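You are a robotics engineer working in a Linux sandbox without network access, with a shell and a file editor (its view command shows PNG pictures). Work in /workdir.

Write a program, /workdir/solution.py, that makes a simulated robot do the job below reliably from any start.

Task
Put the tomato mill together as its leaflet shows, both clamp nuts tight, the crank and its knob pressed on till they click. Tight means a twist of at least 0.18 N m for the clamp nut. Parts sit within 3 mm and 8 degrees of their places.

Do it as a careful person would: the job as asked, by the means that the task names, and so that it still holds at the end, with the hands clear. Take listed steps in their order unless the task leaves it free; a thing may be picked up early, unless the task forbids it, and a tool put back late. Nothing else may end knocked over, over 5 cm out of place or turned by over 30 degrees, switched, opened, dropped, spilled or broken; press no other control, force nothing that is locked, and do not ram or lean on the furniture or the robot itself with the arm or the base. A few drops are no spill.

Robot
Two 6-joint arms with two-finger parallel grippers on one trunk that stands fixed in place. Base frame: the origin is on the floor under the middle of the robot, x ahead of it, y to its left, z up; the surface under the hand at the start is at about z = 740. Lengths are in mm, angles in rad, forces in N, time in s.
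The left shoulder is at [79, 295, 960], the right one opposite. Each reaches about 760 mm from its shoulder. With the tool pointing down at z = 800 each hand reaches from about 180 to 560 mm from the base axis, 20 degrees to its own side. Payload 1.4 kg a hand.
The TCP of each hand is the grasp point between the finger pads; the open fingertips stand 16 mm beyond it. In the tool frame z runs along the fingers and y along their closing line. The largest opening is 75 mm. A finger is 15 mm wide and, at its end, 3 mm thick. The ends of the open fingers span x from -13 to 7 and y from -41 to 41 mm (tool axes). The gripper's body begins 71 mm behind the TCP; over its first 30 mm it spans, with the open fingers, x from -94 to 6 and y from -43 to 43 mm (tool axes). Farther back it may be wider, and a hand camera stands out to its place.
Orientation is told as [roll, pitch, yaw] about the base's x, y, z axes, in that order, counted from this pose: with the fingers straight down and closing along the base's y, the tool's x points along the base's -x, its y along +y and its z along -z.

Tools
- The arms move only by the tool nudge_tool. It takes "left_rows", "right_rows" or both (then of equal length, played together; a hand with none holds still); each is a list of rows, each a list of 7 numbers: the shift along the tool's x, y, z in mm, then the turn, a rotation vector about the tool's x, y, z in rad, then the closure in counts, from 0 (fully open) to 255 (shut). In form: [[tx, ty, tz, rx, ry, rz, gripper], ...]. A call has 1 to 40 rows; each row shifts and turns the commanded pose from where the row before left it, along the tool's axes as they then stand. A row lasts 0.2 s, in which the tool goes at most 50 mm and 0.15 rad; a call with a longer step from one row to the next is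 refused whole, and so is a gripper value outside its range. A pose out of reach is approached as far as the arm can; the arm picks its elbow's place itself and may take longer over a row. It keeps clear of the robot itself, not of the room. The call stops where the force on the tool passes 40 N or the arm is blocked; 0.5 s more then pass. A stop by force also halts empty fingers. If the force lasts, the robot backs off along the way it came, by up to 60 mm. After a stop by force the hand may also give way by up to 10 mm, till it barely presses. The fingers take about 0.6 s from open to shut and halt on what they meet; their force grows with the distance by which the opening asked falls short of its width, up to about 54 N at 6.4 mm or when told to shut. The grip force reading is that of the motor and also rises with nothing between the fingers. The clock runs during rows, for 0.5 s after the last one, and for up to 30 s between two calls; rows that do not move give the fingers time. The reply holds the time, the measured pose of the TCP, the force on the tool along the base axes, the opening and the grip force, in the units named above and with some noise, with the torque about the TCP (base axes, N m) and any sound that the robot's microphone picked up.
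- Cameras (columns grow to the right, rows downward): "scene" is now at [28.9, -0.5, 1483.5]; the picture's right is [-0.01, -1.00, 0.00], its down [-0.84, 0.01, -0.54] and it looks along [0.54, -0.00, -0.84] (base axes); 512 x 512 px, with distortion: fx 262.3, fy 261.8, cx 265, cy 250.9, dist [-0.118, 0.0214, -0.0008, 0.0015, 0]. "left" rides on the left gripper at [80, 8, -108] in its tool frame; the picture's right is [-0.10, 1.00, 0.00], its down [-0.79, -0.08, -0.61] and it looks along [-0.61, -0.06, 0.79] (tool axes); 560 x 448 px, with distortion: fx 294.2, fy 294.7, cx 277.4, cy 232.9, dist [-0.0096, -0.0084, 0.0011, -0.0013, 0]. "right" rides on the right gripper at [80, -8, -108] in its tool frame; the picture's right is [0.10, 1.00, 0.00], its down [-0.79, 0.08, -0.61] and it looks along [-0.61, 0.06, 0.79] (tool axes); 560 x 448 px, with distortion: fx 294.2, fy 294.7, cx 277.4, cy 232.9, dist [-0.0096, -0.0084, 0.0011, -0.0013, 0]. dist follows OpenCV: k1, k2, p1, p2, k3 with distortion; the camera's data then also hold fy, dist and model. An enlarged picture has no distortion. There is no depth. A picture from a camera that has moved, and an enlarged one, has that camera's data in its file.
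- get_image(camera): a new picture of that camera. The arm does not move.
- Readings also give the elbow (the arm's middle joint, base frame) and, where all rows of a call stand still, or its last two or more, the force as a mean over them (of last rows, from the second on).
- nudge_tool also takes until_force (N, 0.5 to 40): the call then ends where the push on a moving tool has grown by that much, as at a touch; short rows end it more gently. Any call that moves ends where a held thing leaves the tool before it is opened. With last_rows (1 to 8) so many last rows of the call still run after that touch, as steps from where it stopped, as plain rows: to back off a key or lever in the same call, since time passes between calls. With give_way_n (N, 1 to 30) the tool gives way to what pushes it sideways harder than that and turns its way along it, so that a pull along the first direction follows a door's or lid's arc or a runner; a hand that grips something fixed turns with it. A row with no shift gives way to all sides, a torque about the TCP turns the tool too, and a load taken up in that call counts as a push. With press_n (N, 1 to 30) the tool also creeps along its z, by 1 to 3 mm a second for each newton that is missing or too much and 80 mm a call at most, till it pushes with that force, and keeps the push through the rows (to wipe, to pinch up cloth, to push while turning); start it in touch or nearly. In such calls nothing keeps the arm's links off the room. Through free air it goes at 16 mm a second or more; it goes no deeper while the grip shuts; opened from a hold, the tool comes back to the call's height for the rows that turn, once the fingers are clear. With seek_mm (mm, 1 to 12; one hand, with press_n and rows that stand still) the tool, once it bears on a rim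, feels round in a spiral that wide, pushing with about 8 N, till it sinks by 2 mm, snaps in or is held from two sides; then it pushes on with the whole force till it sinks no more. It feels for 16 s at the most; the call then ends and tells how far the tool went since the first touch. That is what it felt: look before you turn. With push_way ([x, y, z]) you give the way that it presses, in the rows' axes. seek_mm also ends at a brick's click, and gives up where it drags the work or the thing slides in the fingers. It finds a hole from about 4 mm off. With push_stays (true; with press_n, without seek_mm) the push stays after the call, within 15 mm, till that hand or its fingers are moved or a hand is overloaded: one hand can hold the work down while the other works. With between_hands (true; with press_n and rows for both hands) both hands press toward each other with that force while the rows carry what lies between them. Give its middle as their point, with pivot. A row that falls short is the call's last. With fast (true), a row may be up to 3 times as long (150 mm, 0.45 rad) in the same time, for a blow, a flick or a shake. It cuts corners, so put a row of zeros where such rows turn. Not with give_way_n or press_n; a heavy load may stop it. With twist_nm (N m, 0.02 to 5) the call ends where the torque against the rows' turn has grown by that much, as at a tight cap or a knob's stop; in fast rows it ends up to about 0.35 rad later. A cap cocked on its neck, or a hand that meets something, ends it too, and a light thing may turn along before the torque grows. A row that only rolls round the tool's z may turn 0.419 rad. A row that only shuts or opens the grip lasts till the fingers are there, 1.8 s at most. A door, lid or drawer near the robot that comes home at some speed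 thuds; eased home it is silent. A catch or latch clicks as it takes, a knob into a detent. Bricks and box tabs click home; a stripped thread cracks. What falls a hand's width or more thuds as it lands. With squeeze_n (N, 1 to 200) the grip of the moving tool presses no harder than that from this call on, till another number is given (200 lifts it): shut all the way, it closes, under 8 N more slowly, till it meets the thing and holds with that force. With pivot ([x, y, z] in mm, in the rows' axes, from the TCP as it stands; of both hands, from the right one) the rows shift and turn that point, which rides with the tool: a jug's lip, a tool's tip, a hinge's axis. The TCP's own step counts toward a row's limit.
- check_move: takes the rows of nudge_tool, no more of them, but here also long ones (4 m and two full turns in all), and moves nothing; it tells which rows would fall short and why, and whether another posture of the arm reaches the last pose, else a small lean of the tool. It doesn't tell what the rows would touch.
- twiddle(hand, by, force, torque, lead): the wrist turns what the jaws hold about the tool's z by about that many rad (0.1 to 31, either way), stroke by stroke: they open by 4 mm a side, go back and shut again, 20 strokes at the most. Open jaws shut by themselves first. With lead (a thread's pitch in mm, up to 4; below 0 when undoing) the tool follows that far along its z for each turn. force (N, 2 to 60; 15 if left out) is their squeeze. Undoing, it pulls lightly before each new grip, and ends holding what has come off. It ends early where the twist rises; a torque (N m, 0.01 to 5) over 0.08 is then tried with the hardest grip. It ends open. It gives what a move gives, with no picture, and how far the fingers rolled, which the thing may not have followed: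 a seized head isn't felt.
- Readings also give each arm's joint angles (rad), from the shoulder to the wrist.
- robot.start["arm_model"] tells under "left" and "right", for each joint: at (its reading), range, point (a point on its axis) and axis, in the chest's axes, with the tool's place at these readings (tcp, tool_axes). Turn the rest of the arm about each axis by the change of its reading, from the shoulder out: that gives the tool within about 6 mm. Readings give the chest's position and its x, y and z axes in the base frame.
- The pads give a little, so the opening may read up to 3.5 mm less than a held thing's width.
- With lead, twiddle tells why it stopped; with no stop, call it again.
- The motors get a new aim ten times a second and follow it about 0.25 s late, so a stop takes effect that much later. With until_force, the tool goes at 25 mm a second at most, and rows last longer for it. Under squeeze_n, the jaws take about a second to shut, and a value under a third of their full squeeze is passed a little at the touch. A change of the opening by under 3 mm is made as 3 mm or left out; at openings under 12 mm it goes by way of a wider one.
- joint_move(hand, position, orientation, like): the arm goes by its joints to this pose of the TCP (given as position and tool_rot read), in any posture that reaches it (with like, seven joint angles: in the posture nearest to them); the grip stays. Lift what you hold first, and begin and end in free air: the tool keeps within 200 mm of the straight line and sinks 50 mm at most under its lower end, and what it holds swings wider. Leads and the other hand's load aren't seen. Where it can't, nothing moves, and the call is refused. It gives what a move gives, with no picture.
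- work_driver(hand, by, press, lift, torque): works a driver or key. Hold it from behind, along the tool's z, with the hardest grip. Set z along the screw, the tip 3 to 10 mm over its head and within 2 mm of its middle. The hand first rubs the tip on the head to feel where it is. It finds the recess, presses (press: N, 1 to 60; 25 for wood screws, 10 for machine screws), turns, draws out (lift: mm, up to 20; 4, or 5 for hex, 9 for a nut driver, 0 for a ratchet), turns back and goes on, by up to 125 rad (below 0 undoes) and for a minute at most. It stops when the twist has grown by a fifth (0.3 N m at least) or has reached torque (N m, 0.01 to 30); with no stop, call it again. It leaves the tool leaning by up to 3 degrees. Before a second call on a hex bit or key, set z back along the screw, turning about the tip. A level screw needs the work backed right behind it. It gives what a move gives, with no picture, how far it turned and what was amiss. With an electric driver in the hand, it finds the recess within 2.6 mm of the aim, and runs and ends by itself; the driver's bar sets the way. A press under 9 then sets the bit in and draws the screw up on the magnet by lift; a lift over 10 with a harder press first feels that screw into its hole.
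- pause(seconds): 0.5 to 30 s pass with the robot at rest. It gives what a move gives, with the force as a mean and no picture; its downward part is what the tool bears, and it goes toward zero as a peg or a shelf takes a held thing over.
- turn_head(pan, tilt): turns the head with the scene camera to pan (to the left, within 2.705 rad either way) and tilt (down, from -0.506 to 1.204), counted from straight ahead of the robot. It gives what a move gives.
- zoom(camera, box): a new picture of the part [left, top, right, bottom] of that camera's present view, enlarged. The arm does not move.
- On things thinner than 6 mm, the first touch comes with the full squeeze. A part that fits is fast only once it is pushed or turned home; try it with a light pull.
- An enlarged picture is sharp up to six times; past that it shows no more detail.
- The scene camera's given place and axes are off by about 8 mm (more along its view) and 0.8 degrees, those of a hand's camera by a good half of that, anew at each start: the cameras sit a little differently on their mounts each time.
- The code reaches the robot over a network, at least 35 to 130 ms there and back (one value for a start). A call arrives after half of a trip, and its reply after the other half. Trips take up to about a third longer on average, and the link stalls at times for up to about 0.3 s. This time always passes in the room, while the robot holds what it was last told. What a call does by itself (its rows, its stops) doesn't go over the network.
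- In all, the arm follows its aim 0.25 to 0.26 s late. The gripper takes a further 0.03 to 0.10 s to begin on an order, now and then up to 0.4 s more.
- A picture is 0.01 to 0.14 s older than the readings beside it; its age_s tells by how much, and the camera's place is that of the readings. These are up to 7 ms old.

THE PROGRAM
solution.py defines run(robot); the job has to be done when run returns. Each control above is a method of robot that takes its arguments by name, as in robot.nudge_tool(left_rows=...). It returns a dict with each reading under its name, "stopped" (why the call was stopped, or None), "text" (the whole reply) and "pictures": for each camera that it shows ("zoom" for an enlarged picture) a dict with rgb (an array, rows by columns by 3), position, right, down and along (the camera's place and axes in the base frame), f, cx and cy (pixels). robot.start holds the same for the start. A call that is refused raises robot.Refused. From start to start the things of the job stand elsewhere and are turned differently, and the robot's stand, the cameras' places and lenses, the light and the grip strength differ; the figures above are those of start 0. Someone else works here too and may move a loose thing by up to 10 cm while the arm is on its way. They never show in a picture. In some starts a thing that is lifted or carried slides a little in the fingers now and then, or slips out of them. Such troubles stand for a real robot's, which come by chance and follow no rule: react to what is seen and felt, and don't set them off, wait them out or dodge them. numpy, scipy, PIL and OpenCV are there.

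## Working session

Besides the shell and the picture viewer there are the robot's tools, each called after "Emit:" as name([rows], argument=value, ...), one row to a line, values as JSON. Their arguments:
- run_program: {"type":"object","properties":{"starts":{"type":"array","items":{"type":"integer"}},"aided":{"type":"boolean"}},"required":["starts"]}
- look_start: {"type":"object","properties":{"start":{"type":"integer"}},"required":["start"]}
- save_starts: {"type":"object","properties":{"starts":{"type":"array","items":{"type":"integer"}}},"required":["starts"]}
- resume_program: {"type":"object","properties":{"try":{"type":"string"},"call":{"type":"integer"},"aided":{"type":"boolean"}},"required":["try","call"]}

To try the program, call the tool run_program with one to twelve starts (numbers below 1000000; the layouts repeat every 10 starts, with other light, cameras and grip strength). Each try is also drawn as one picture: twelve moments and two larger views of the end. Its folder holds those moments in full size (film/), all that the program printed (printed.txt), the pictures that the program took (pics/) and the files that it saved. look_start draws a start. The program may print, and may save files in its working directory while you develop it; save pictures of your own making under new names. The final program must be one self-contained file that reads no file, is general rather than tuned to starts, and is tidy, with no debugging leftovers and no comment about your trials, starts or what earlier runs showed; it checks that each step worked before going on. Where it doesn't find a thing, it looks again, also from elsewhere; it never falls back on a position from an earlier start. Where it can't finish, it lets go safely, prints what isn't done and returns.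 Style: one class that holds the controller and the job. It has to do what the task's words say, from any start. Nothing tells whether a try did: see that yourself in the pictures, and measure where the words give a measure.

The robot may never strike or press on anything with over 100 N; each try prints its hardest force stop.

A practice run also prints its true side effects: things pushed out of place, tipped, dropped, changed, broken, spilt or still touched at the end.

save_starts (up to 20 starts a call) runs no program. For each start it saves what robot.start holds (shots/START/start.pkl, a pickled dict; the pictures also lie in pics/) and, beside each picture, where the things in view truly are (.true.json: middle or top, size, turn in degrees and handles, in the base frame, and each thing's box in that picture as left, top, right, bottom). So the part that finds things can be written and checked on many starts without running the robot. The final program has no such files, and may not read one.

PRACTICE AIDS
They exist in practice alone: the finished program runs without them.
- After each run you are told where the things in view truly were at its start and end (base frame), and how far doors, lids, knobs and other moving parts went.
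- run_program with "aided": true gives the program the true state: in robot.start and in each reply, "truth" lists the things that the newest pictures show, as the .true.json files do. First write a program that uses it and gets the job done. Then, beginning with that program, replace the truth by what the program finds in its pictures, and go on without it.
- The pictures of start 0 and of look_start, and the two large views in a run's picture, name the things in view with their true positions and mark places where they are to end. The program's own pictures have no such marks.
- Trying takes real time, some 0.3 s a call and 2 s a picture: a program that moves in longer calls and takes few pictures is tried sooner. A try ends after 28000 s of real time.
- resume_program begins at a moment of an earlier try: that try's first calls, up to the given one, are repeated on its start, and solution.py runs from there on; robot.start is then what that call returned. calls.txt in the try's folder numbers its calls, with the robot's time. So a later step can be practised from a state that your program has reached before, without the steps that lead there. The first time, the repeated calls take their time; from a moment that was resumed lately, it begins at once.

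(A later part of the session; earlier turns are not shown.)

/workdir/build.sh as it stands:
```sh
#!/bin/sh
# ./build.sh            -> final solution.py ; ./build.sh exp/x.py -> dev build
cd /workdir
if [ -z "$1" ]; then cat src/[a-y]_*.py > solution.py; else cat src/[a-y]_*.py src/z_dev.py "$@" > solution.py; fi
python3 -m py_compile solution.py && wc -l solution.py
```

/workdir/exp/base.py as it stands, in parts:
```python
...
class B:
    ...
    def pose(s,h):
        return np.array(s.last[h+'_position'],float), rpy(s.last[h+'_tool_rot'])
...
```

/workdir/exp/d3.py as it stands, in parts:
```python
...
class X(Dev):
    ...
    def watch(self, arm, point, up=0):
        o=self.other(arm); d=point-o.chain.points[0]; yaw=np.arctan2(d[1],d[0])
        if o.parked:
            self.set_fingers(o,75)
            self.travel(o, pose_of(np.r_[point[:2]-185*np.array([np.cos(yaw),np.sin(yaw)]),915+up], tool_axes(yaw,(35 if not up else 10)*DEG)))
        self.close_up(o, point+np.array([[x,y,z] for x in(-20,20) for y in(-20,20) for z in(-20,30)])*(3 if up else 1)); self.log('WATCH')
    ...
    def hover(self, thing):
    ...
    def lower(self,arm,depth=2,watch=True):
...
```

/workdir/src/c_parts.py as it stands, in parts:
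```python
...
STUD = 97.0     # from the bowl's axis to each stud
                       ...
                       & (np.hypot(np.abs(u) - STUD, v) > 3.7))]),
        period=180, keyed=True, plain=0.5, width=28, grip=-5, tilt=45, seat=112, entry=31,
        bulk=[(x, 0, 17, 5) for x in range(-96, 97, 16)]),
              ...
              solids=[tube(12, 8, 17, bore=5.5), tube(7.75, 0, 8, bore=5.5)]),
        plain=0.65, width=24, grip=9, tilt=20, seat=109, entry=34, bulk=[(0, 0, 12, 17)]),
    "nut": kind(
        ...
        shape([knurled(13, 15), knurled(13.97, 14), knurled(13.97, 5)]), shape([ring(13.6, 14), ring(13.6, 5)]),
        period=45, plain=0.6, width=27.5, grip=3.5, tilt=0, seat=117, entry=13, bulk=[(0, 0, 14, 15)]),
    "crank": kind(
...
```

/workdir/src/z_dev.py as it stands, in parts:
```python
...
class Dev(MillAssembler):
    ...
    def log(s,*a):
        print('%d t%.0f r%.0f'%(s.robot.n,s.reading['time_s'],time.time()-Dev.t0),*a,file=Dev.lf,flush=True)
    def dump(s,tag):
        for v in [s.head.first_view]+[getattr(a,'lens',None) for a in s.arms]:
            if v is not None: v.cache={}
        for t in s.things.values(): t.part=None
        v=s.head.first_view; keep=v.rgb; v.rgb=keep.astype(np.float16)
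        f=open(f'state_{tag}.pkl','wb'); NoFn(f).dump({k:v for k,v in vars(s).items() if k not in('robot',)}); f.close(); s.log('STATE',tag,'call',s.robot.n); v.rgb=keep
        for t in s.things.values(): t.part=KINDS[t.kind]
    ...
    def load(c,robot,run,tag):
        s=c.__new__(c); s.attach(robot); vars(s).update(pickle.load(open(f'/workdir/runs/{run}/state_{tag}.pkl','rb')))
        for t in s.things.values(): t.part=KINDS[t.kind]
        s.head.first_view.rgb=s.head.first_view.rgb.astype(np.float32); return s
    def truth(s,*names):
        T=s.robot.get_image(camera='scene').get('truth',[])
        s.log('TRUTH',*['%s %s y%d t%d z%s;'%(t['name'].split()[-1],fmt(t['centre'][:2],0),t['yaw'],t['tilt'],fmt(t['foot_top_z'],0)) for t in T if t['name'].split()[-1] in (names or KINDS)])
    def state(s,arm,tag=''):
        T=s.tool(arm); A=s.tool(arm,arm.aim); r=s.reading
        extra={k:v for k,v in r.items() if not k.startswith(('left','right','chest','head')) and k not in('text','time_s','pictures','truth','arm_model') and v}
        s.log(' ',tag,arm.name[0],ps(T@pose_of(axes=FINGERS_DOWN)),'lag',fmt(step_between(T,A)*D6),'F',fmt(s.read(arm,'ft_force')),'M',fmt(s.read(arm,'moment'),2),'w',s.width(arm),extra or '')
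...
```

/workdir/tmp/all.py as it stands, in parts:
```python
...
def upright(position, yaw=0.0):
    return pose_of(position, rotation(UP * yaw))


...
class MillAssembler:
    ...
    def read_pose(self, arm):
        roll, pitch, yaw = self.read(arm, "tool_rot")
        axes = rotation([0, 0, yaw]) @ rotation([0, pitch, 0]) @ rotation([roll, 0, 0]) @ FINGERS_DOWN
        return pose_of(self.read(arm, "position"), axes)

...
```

View /workdir/tmp/a.png

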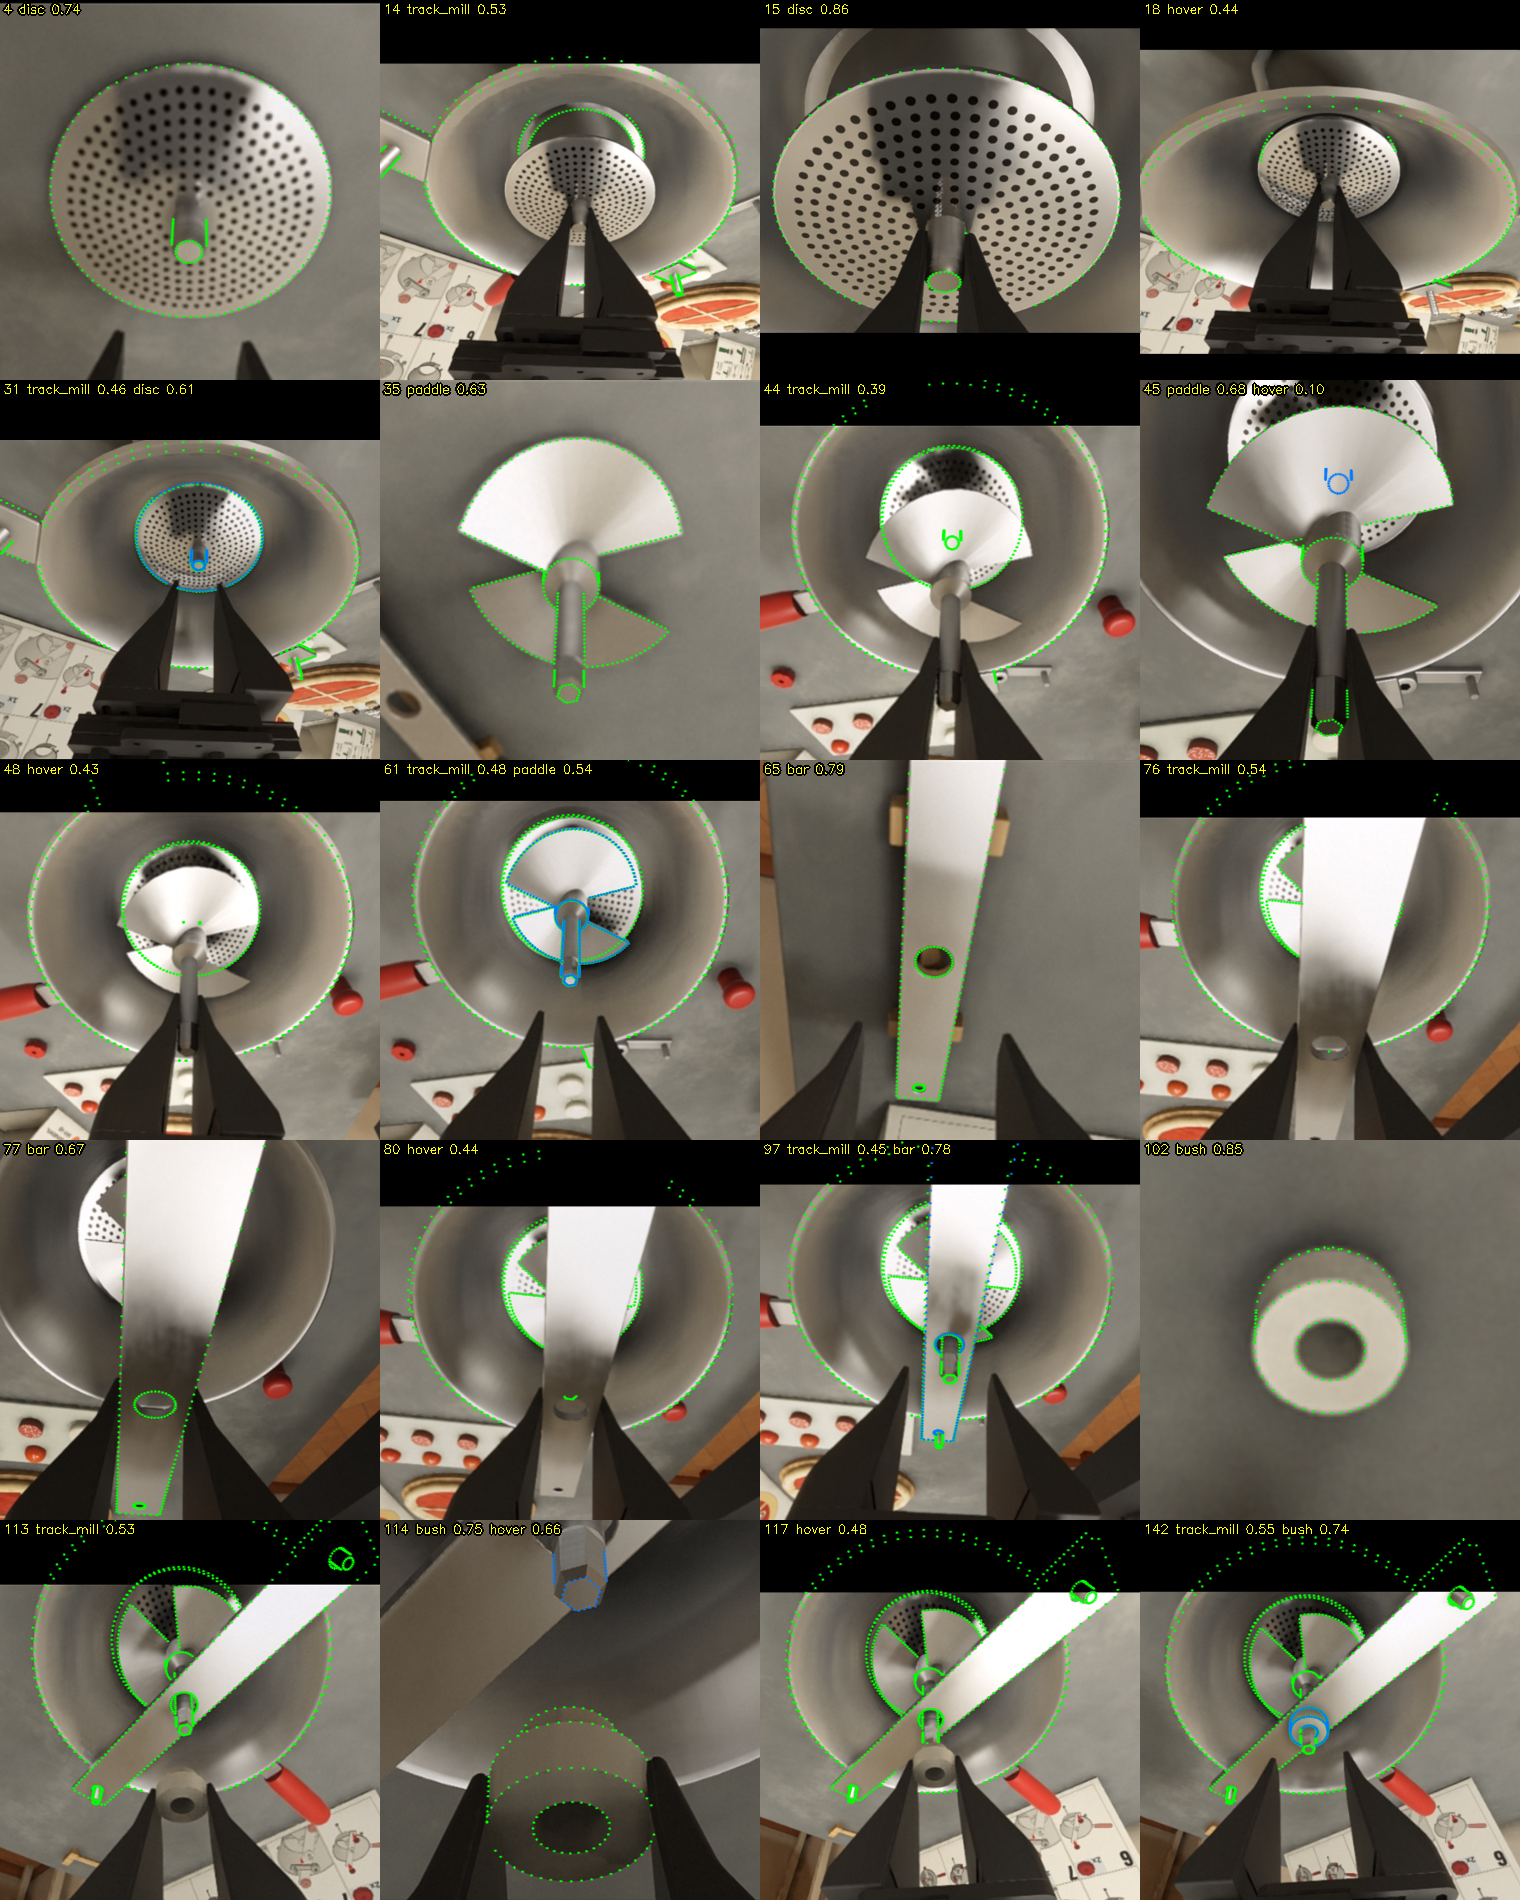

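```bash
cd /workdir
sed -i 's/seat=112, entry=31/seat=112.5, entry=30.5/; s/seat=109, entry=34/seat=109.5, entry=33.5/; s/seat=117, entry=13/seat=117.5, entry=12.5/' src/c_parts.py
tail -3 runs/015_start21/calls.txt | cut -c1-200
cat > exp/r.py <<'E'
def run(robot):
    import traceback
    m=X.load(robot,'015_start21','bush')
    try:
        t=min((m.things['nut 1'],m.things['nut 2']),key=lambda t:t.pose[0,3])
        m.seats=lambda t: ([m.work_place@upright((-STUD,0,t.part.seat))],[m.arms[0]])
        arm=m.hover(t); m.dump('over'); m.lower(arm,14); m.dump('on')
        for k in range(3):
            m.reading=m.robot.twiddle(hand=arm.name,by=[6.3,31,31][k],lead=1.0,torque=0.22); m.log(m.reading['text'][-500:]); arm.aim=m.read_pose(arm); m.state(arm)
            m.watch(arm,(m.bowl.pose@t.local)[:3,3]); m.truth('bowl','nut')
    except Exception: m.log(traceback.format_exc()); print('EXC')
E
./build.sh exp/d3.py exp/r.py
```

```text
266 391.9 s nudge_tool
267 392.0 s get_image
268 392.3 s get_image
1452 solution.py
```

Emit:
resume_program(try="015_start21", call=268, aided=true)

```text
start 21: the program ran to its end; ended at 628 s after 42 calls; force stops 0; side effects: mill bridge is still touched; mill nut1 is still touched; picture: runs/016_start21/film.png
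truly, at the start (base frame, mm): tomato mill bowl middle [565.0, -22.0, 805.0], turned -88.0 degrees; sieve disc middle [353.0, -139.0, 751.0], turned 116.0 degrees; mill paddle middle [538.0, -247.0, 789.0], turned 84.0 degrees; bridge bar middle [568.0, -345.0, 754.0], turned 7.0 degrees; bearing bush middle [405.0, -15.0, 748.0], turned -21.0 degrees; clamp nut middle [656.0, 172.0, 747.0], turned 141.0 degrees; clamp nut middle [446.0, 154.0, 747.0], turned -166.0 degrees; mill crank middle [354.0, 222.0, 753.0], turned 169.0 degrees; crank knob middle [360.0, 104.0, 760.0], turned 58.0 degrees; mozzarella slice middle [457.0, 278.0, 754.0], turned -90.0 degrees; mozzarella slice middle [460.0, 342.0, 754.0], turned 90.0 degrees; sausage slice middle [523.0, 278.0, 754.0], turned -53.0 degrees; tomato half middle [526.0, 342.0, 756.0], turned 127.0 degrees; prep board middle [557.0, 310.0, 744.0], turned -90.0 degrees; sausage slice middle [589.0, 278.0, 754.0], turned -16.0 degrees; tomato half middle [592.0, 342.0, 756.0], turned 164.0 degrees
truly, at the end (base frame, mm): tomato mill bowl middle [431.0, 6.0, 805.0], turned 163.0 degrees; sieve disc middle [382.0, 21.0, 794.0], turned 139.0 degrees; mill paddle middle [382.0, 20.0, 834.0], turned 163.0 degrees; bridge bar middle [381.0, 20.0, 856.0], turned 73.0 degrees; bearing bush middle [381.0, 20.0, 859.0], turned -28.0 degrees; clamp nut middle [656.0, 172.0, 747.0], turned 141.0 degrees; clamp nut middle [410.0, 113.0, 870.0], turned 98.0 degrees; mill crank middle [354.0, 222.0, 753.0], turned 169.0 degrees; crank knob middle [261.0, 139.0, 760.0], turned 27.0 degrees; mozzarella slice middle [457.0, 278.0, 754.0], turned -90.0 degrees; sausage slice middle [523.0, 278.0, 754.0], turned -53.0 degrees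; mozzarella slice middle [460.0, 342.0, 754.0], turned 90.0 degrees; sausage slice middle [589.0, 278.0, 754.0], turned -16.0 degrees; prep board middle [557.0, 310.0, 744.0], turned -90.0 degrees; tomato half middle [526.0, 342.0, 756.0], turned 127.0 degrees; tomato half middle [592.0, 342.0, 756.0], turned 164.0 degrees
```

```bash
cd /workdir; W=420 tools/l 016 | grep -v '^ *[~^]' | grep -v ' mv[0-9]' | grep -v '^right\|^chest\|^head'; python3 tools/fits.py 016_start21 0-200 s=380 c=4
```

```text
0 t392 PICK nut 2 left [444.0 149.9 740.0] y0.0 l0.0 tool [444.0 149.9 759.5] y0.0 l0.0 goal [396.3 108.5 858.0] y-26.9 l0.0 cost 12.5
2 t397 grip l [400.1 14.6 908.5] y-37.0 l14.7 lag [0.6 -0.6 4.2] F [-3.4 2.4 -0.9] w 49.3 
4 t400 learn (38, 0.16, '[-0.09 -0.62 -0.52 -0.02 0.06 -0.15]')
4 t400 fit nut [445.3 150.9 740.0] y13.5 l0.0 share 0.55 n184
12 t409 grip l [445.1 151.5 759.2] y13.4 l0.3 lag [-0.7 -0.5 -1.5] F [-0.2 -0.4 0.1] w 25.6 
15 t413 fit track_mill [398.9 11.0 741.6] y-0.2 l0.0 share 0.58 n696
16 t413 fit nut [1.1 -0.0 18.5] y-179.9 l179.7 share 0.74 n173
16 t413 hold change [1.21 -0.01 -0.72 -0.21 0.45 0.23]
16 t413 fit hover [394.0 107.6 871.6] y-0.0 l0.0 share 0.54 n45
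16 t413 peg [0.13 -0.22 -0.00]
19 t416 fit hover [394.1 108.0 859.1] y-0.0 l0.0 share 0.57 n644
19 t416 low [0.09 0.33 -0.00]
19 t416 STATE over call 19
20 t418 grip r [249.5 -449.0 999.7] y-29.9 l0.3 lag [0.6 -0.9 0.2] F [-0.1 0.6 0.4] w 75.0 
22 t422 WATCH
22 t422 height 18.8 lag 0.7 off [-0.0 0.7]
23 t423 height 16.3 lag 0.2 off [0.6 -0.0]
24 t424 height 15.0 lag 0.8 off [-0.5 -0.8]
25 t425 height 14.9 lag 2.7 off [-0.4 0.7]
26 t425 height 13.3 lag 3.1 off [-0.1 1.1]
27 t426 height 12.5 lag 3.0 off [-0.2 0.3]
28 t427 height 10.5 lag 3.0 off [-0.2 -0.0]
29 t428 height 8.3 lag 2.8 off [-0.3 -0.1]
30 t429 height 4.3 lag 4.9 off [-0.0 0.6]
31 t430 height 4.6 lag 9.2 off [-0.7 0.0]
32 t430 WATCH
33 t430 TRUTH bowl [452 16] y-177 t0 z[740 870]; nut [656 172] y141 t0 z[740 755]; nut [396 110] y154 t0 z[864 879];
33 t430 STATE on call 33
34 t500 ]
fingers rolled: 3.142
strokes: 5
34 t500 l [397.3 109.9 880.1] y-134.7 l0.6 lag [0.0 0.0 0.0] F [-0.2 -0.3 0.3] w 75.0 {'fingers rolled': 3.142, 'strokes': 5}
35 t500 WATCH
36 t500 TRUTH bowl [452 17] y-177 t0 z[740 870]; nut [656 172] y141 t0 z[740 755]; nut [396 111] y-24 t0 z[863 878];
37 t566 0]
fingers rolled: 1.937
strokes: 3
37 t566 l [397.4 109.2 875.8] y-122.7 l0.7 lag [0.0 0.0 0.0] F [0.4 -1.2 0.3] w 75.0 {'fingers rolled': 1.937, 'strokes': 3}
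38 t566 WATCH
39 t566 TRUTH bowl [452 17] y-177 t0 z[740 870]; nut [656 172] y141 t0 z[740 755]; nut [397 112] y-126 t0 z[863 878];
40 t628 ght_tool_rot: [0.018, -0.661, 0.869]
fingers rolled: 1.396
strokes: 3
stopped: the arm has no room for the strokes
40 t628 l [406.1 103.5 872.5] y-107.7 l0.6 lag [0.0 0.0 0.0] F [0.9 -0.5 -0.3] w 27.7 {'stopped': 'the arm has no room for the strokes', 'fingers rolled': 1.396, 'strokes': 3}
41 t628 WATCH
42 t628 TRUTH bowl [431 6] y163 t0 z[740 870]; nut [656 172] y141 t0 z[740 755]; nut [410 113] y98 t0 z[863 878];
```

View /workdir/tmp/a.png

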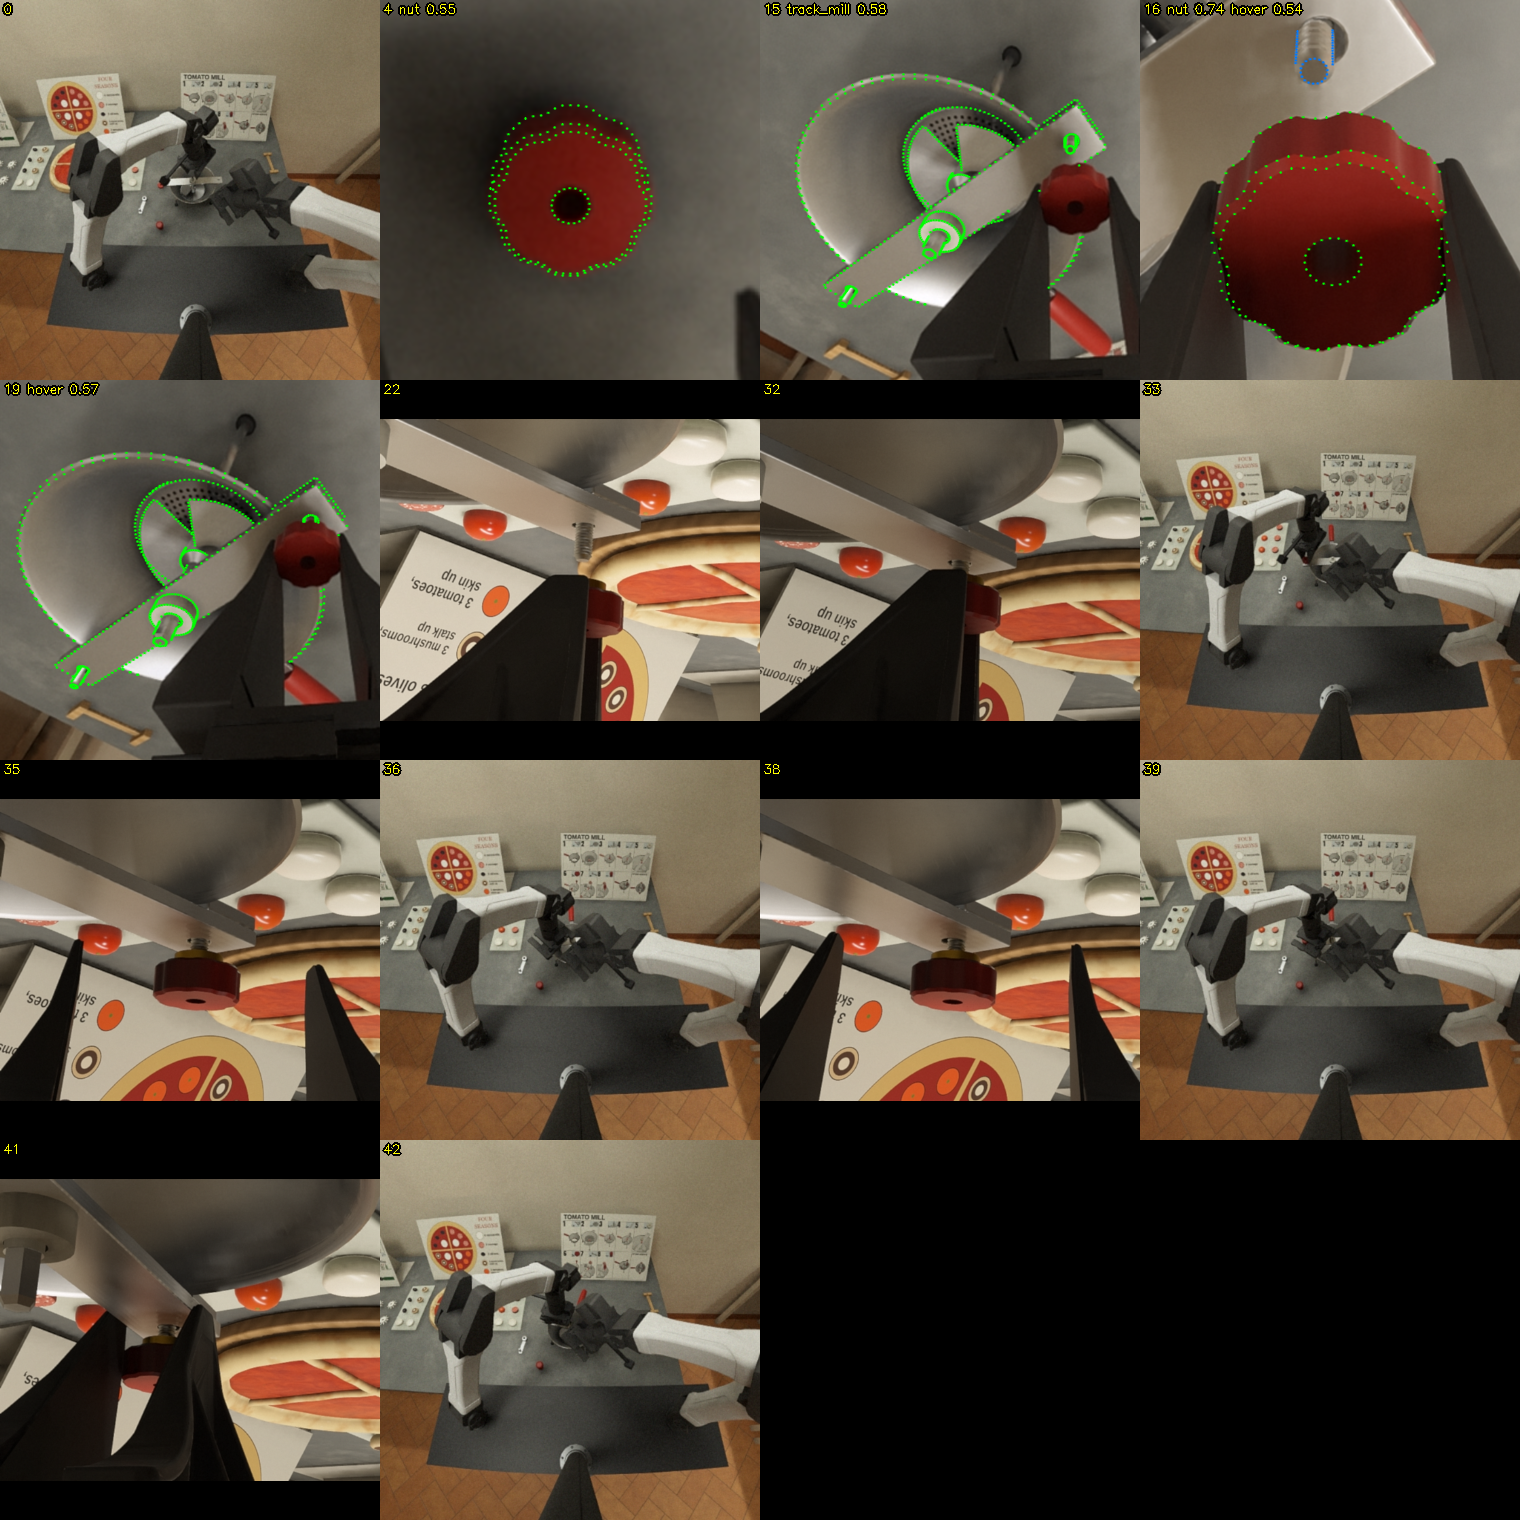

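```bash
cd /workdir && ls -la . src exp tools && wc -l src/*.py exp/*.py
```

```text
.:
total 132
drwxr-xr-x 11 agent agent  4096 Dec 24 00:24 .
drwxr-xr-x 22 root  root   4096 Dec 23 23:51 ..
drwxr-xr-x  2 agent agent  4096 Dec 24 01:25 __pycache__
-rwxr-xr-x  1 agent agent   272 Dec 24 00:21 build.sh
drwxr-xr-x  2 agent agent  4096 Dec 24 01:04 exp
drwxr-xr-x  2 agent agent  4096 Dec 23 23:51 pics
drwxr-xr-x 37 agent agent  4096 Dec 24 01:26 runs
drwxr-xr-x 22 agent agent  4096 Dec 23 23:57 shots
-rw-r--r--  1 agent agent 76724 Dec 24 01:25 solution.py
drwxr-xr-x  2 agent agent  4096 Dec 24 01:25 src
drwxr-xr-x  3 agent agent  4096 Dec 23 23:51 start0
drwxr-xr-x  2 agent agent  4096 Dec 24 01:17 tmp
drwxr-xr-x  2 agent agent  4096 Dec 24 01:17 tools

exp:
total 52
drwxr-xr-x  2 agent agent 4096 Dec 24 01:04 .
drwxr-xr-x 11 agent agent 4096 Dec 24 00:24 ..
-rw-r--r--  1 agent agent 2635 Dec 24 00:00 base.py
-rw-r--r--  1 agent agent 1621 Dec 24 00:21 d1.py
-rw-r--r--  1 agent agent  294 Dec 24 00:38 d2.py
-rw-r--r--  1 agent agent 4062 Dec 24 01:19 d3.py
-rw-r--r--  1 agent agent  534 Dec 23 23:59 e1.py
-rw-r--r--  1 agent agent 1104 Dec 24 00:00 e2.py
-rw-r--r--  1 agent agent  976 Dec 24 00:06 e3.py
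-rw-r--r--  1 agent agent 1572 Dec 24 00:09 e4.py
-rw-r--r--  1 agent agent  379 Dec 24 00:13 e5.py
-rw-r--r--  1 agent agent  655 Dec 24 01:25 r.py
-rw-r--r--  1 agent agent 1520 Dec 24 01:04 views.py

src:
total 104
drwxr-xr-x  2 agent agent  4096 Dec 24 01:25 .
drwxr-xr-x 11 agent agent  4096 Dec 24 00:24 ..
-rw-r--r--  1 agent agent 10563 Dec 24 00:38 a_geometry.py
-rw-r--r--  1 agent agent 10660 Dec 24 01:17 b_edges.py
-rw-r--r--  1 agent agent  6133 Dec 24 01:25 c_parts.py
-rw-r--r--  1 agent agent  2884 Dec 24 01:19 d_finding.py
-rw-r--r--  1 agent agent  7042 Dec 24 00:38 e_calibration.py
-rw-r--r--  1 agent agent  4789 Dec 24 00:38 f_planning.py
-rw-r--r--  1 agent agent  6606 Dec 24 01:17 m_robot.py
-rw-r--r--  1 agent agent  8577 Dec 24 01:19 n_seeing.py
-rw-r--r--  1 agent agent  8257 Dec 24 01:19 o_handling.py
-rw-r--r--  1 agent agent  1874 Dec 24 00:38 p_job.py
-rw-r--r--  1 agent agent  4622 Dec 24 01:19 z_dev.py

tools:
total 52
drwxr-xr-x  2 agent agent 4096 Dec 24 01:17 .
drwxr-xr-x 11 agent agent 4096 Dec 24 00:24 ..
-rw-r--r--  1 agent agent 3892 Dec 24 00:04 cv.py
-rw-r--r--  1 agent agent 2222 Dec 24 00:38 dv.py
-rw-r--r--  1 agent agent 1620 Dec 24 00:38 fake.py
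-rw-r--r--  1 agent agent 1831 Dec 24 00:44 fits.py
-rw-r--r--  1 agent agent 1189 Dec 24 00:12 grid.py
-rw-r--r--  1 agent agent  647 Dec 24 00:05 kin.py
-rwxr-xr-x  1 agent agent  262 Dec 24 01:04 l
-rw-r--r--  1 agent agent  672 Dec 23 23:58 mont.py
-rw-r--r--  1 agent agent 3839 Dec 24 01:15 mv.py
-rw-r--r--  1 agent agent 3064 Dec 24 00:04 reg.py
-rw-r--r--  1 agent agent  987 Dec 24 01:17 tfind.py
  250 src/a_geometry.py
  200 src/b_edges.py
  107 src/c_parts.py
   65 src/d_finding.py
  124 src/e_calibration.py
   98 src/f_planning.py
  126 src/m_robot.py
  154 src/n_seeing.py
  148 src/o_handling.py
   36 src/p_job.py
   68 src/z_dev.py
   54 exp/base.py
   24 exp/d1.py
    8 exp/d2.py
   65 exp/d3.py
   14 exp/e1.py
   24 exp/e2.py
   28 exp/e3.py
   27 exp/e4.py
    7 exp/e5.py
   11 exp/r.py
   28 exp/views.py
 1666 total
```

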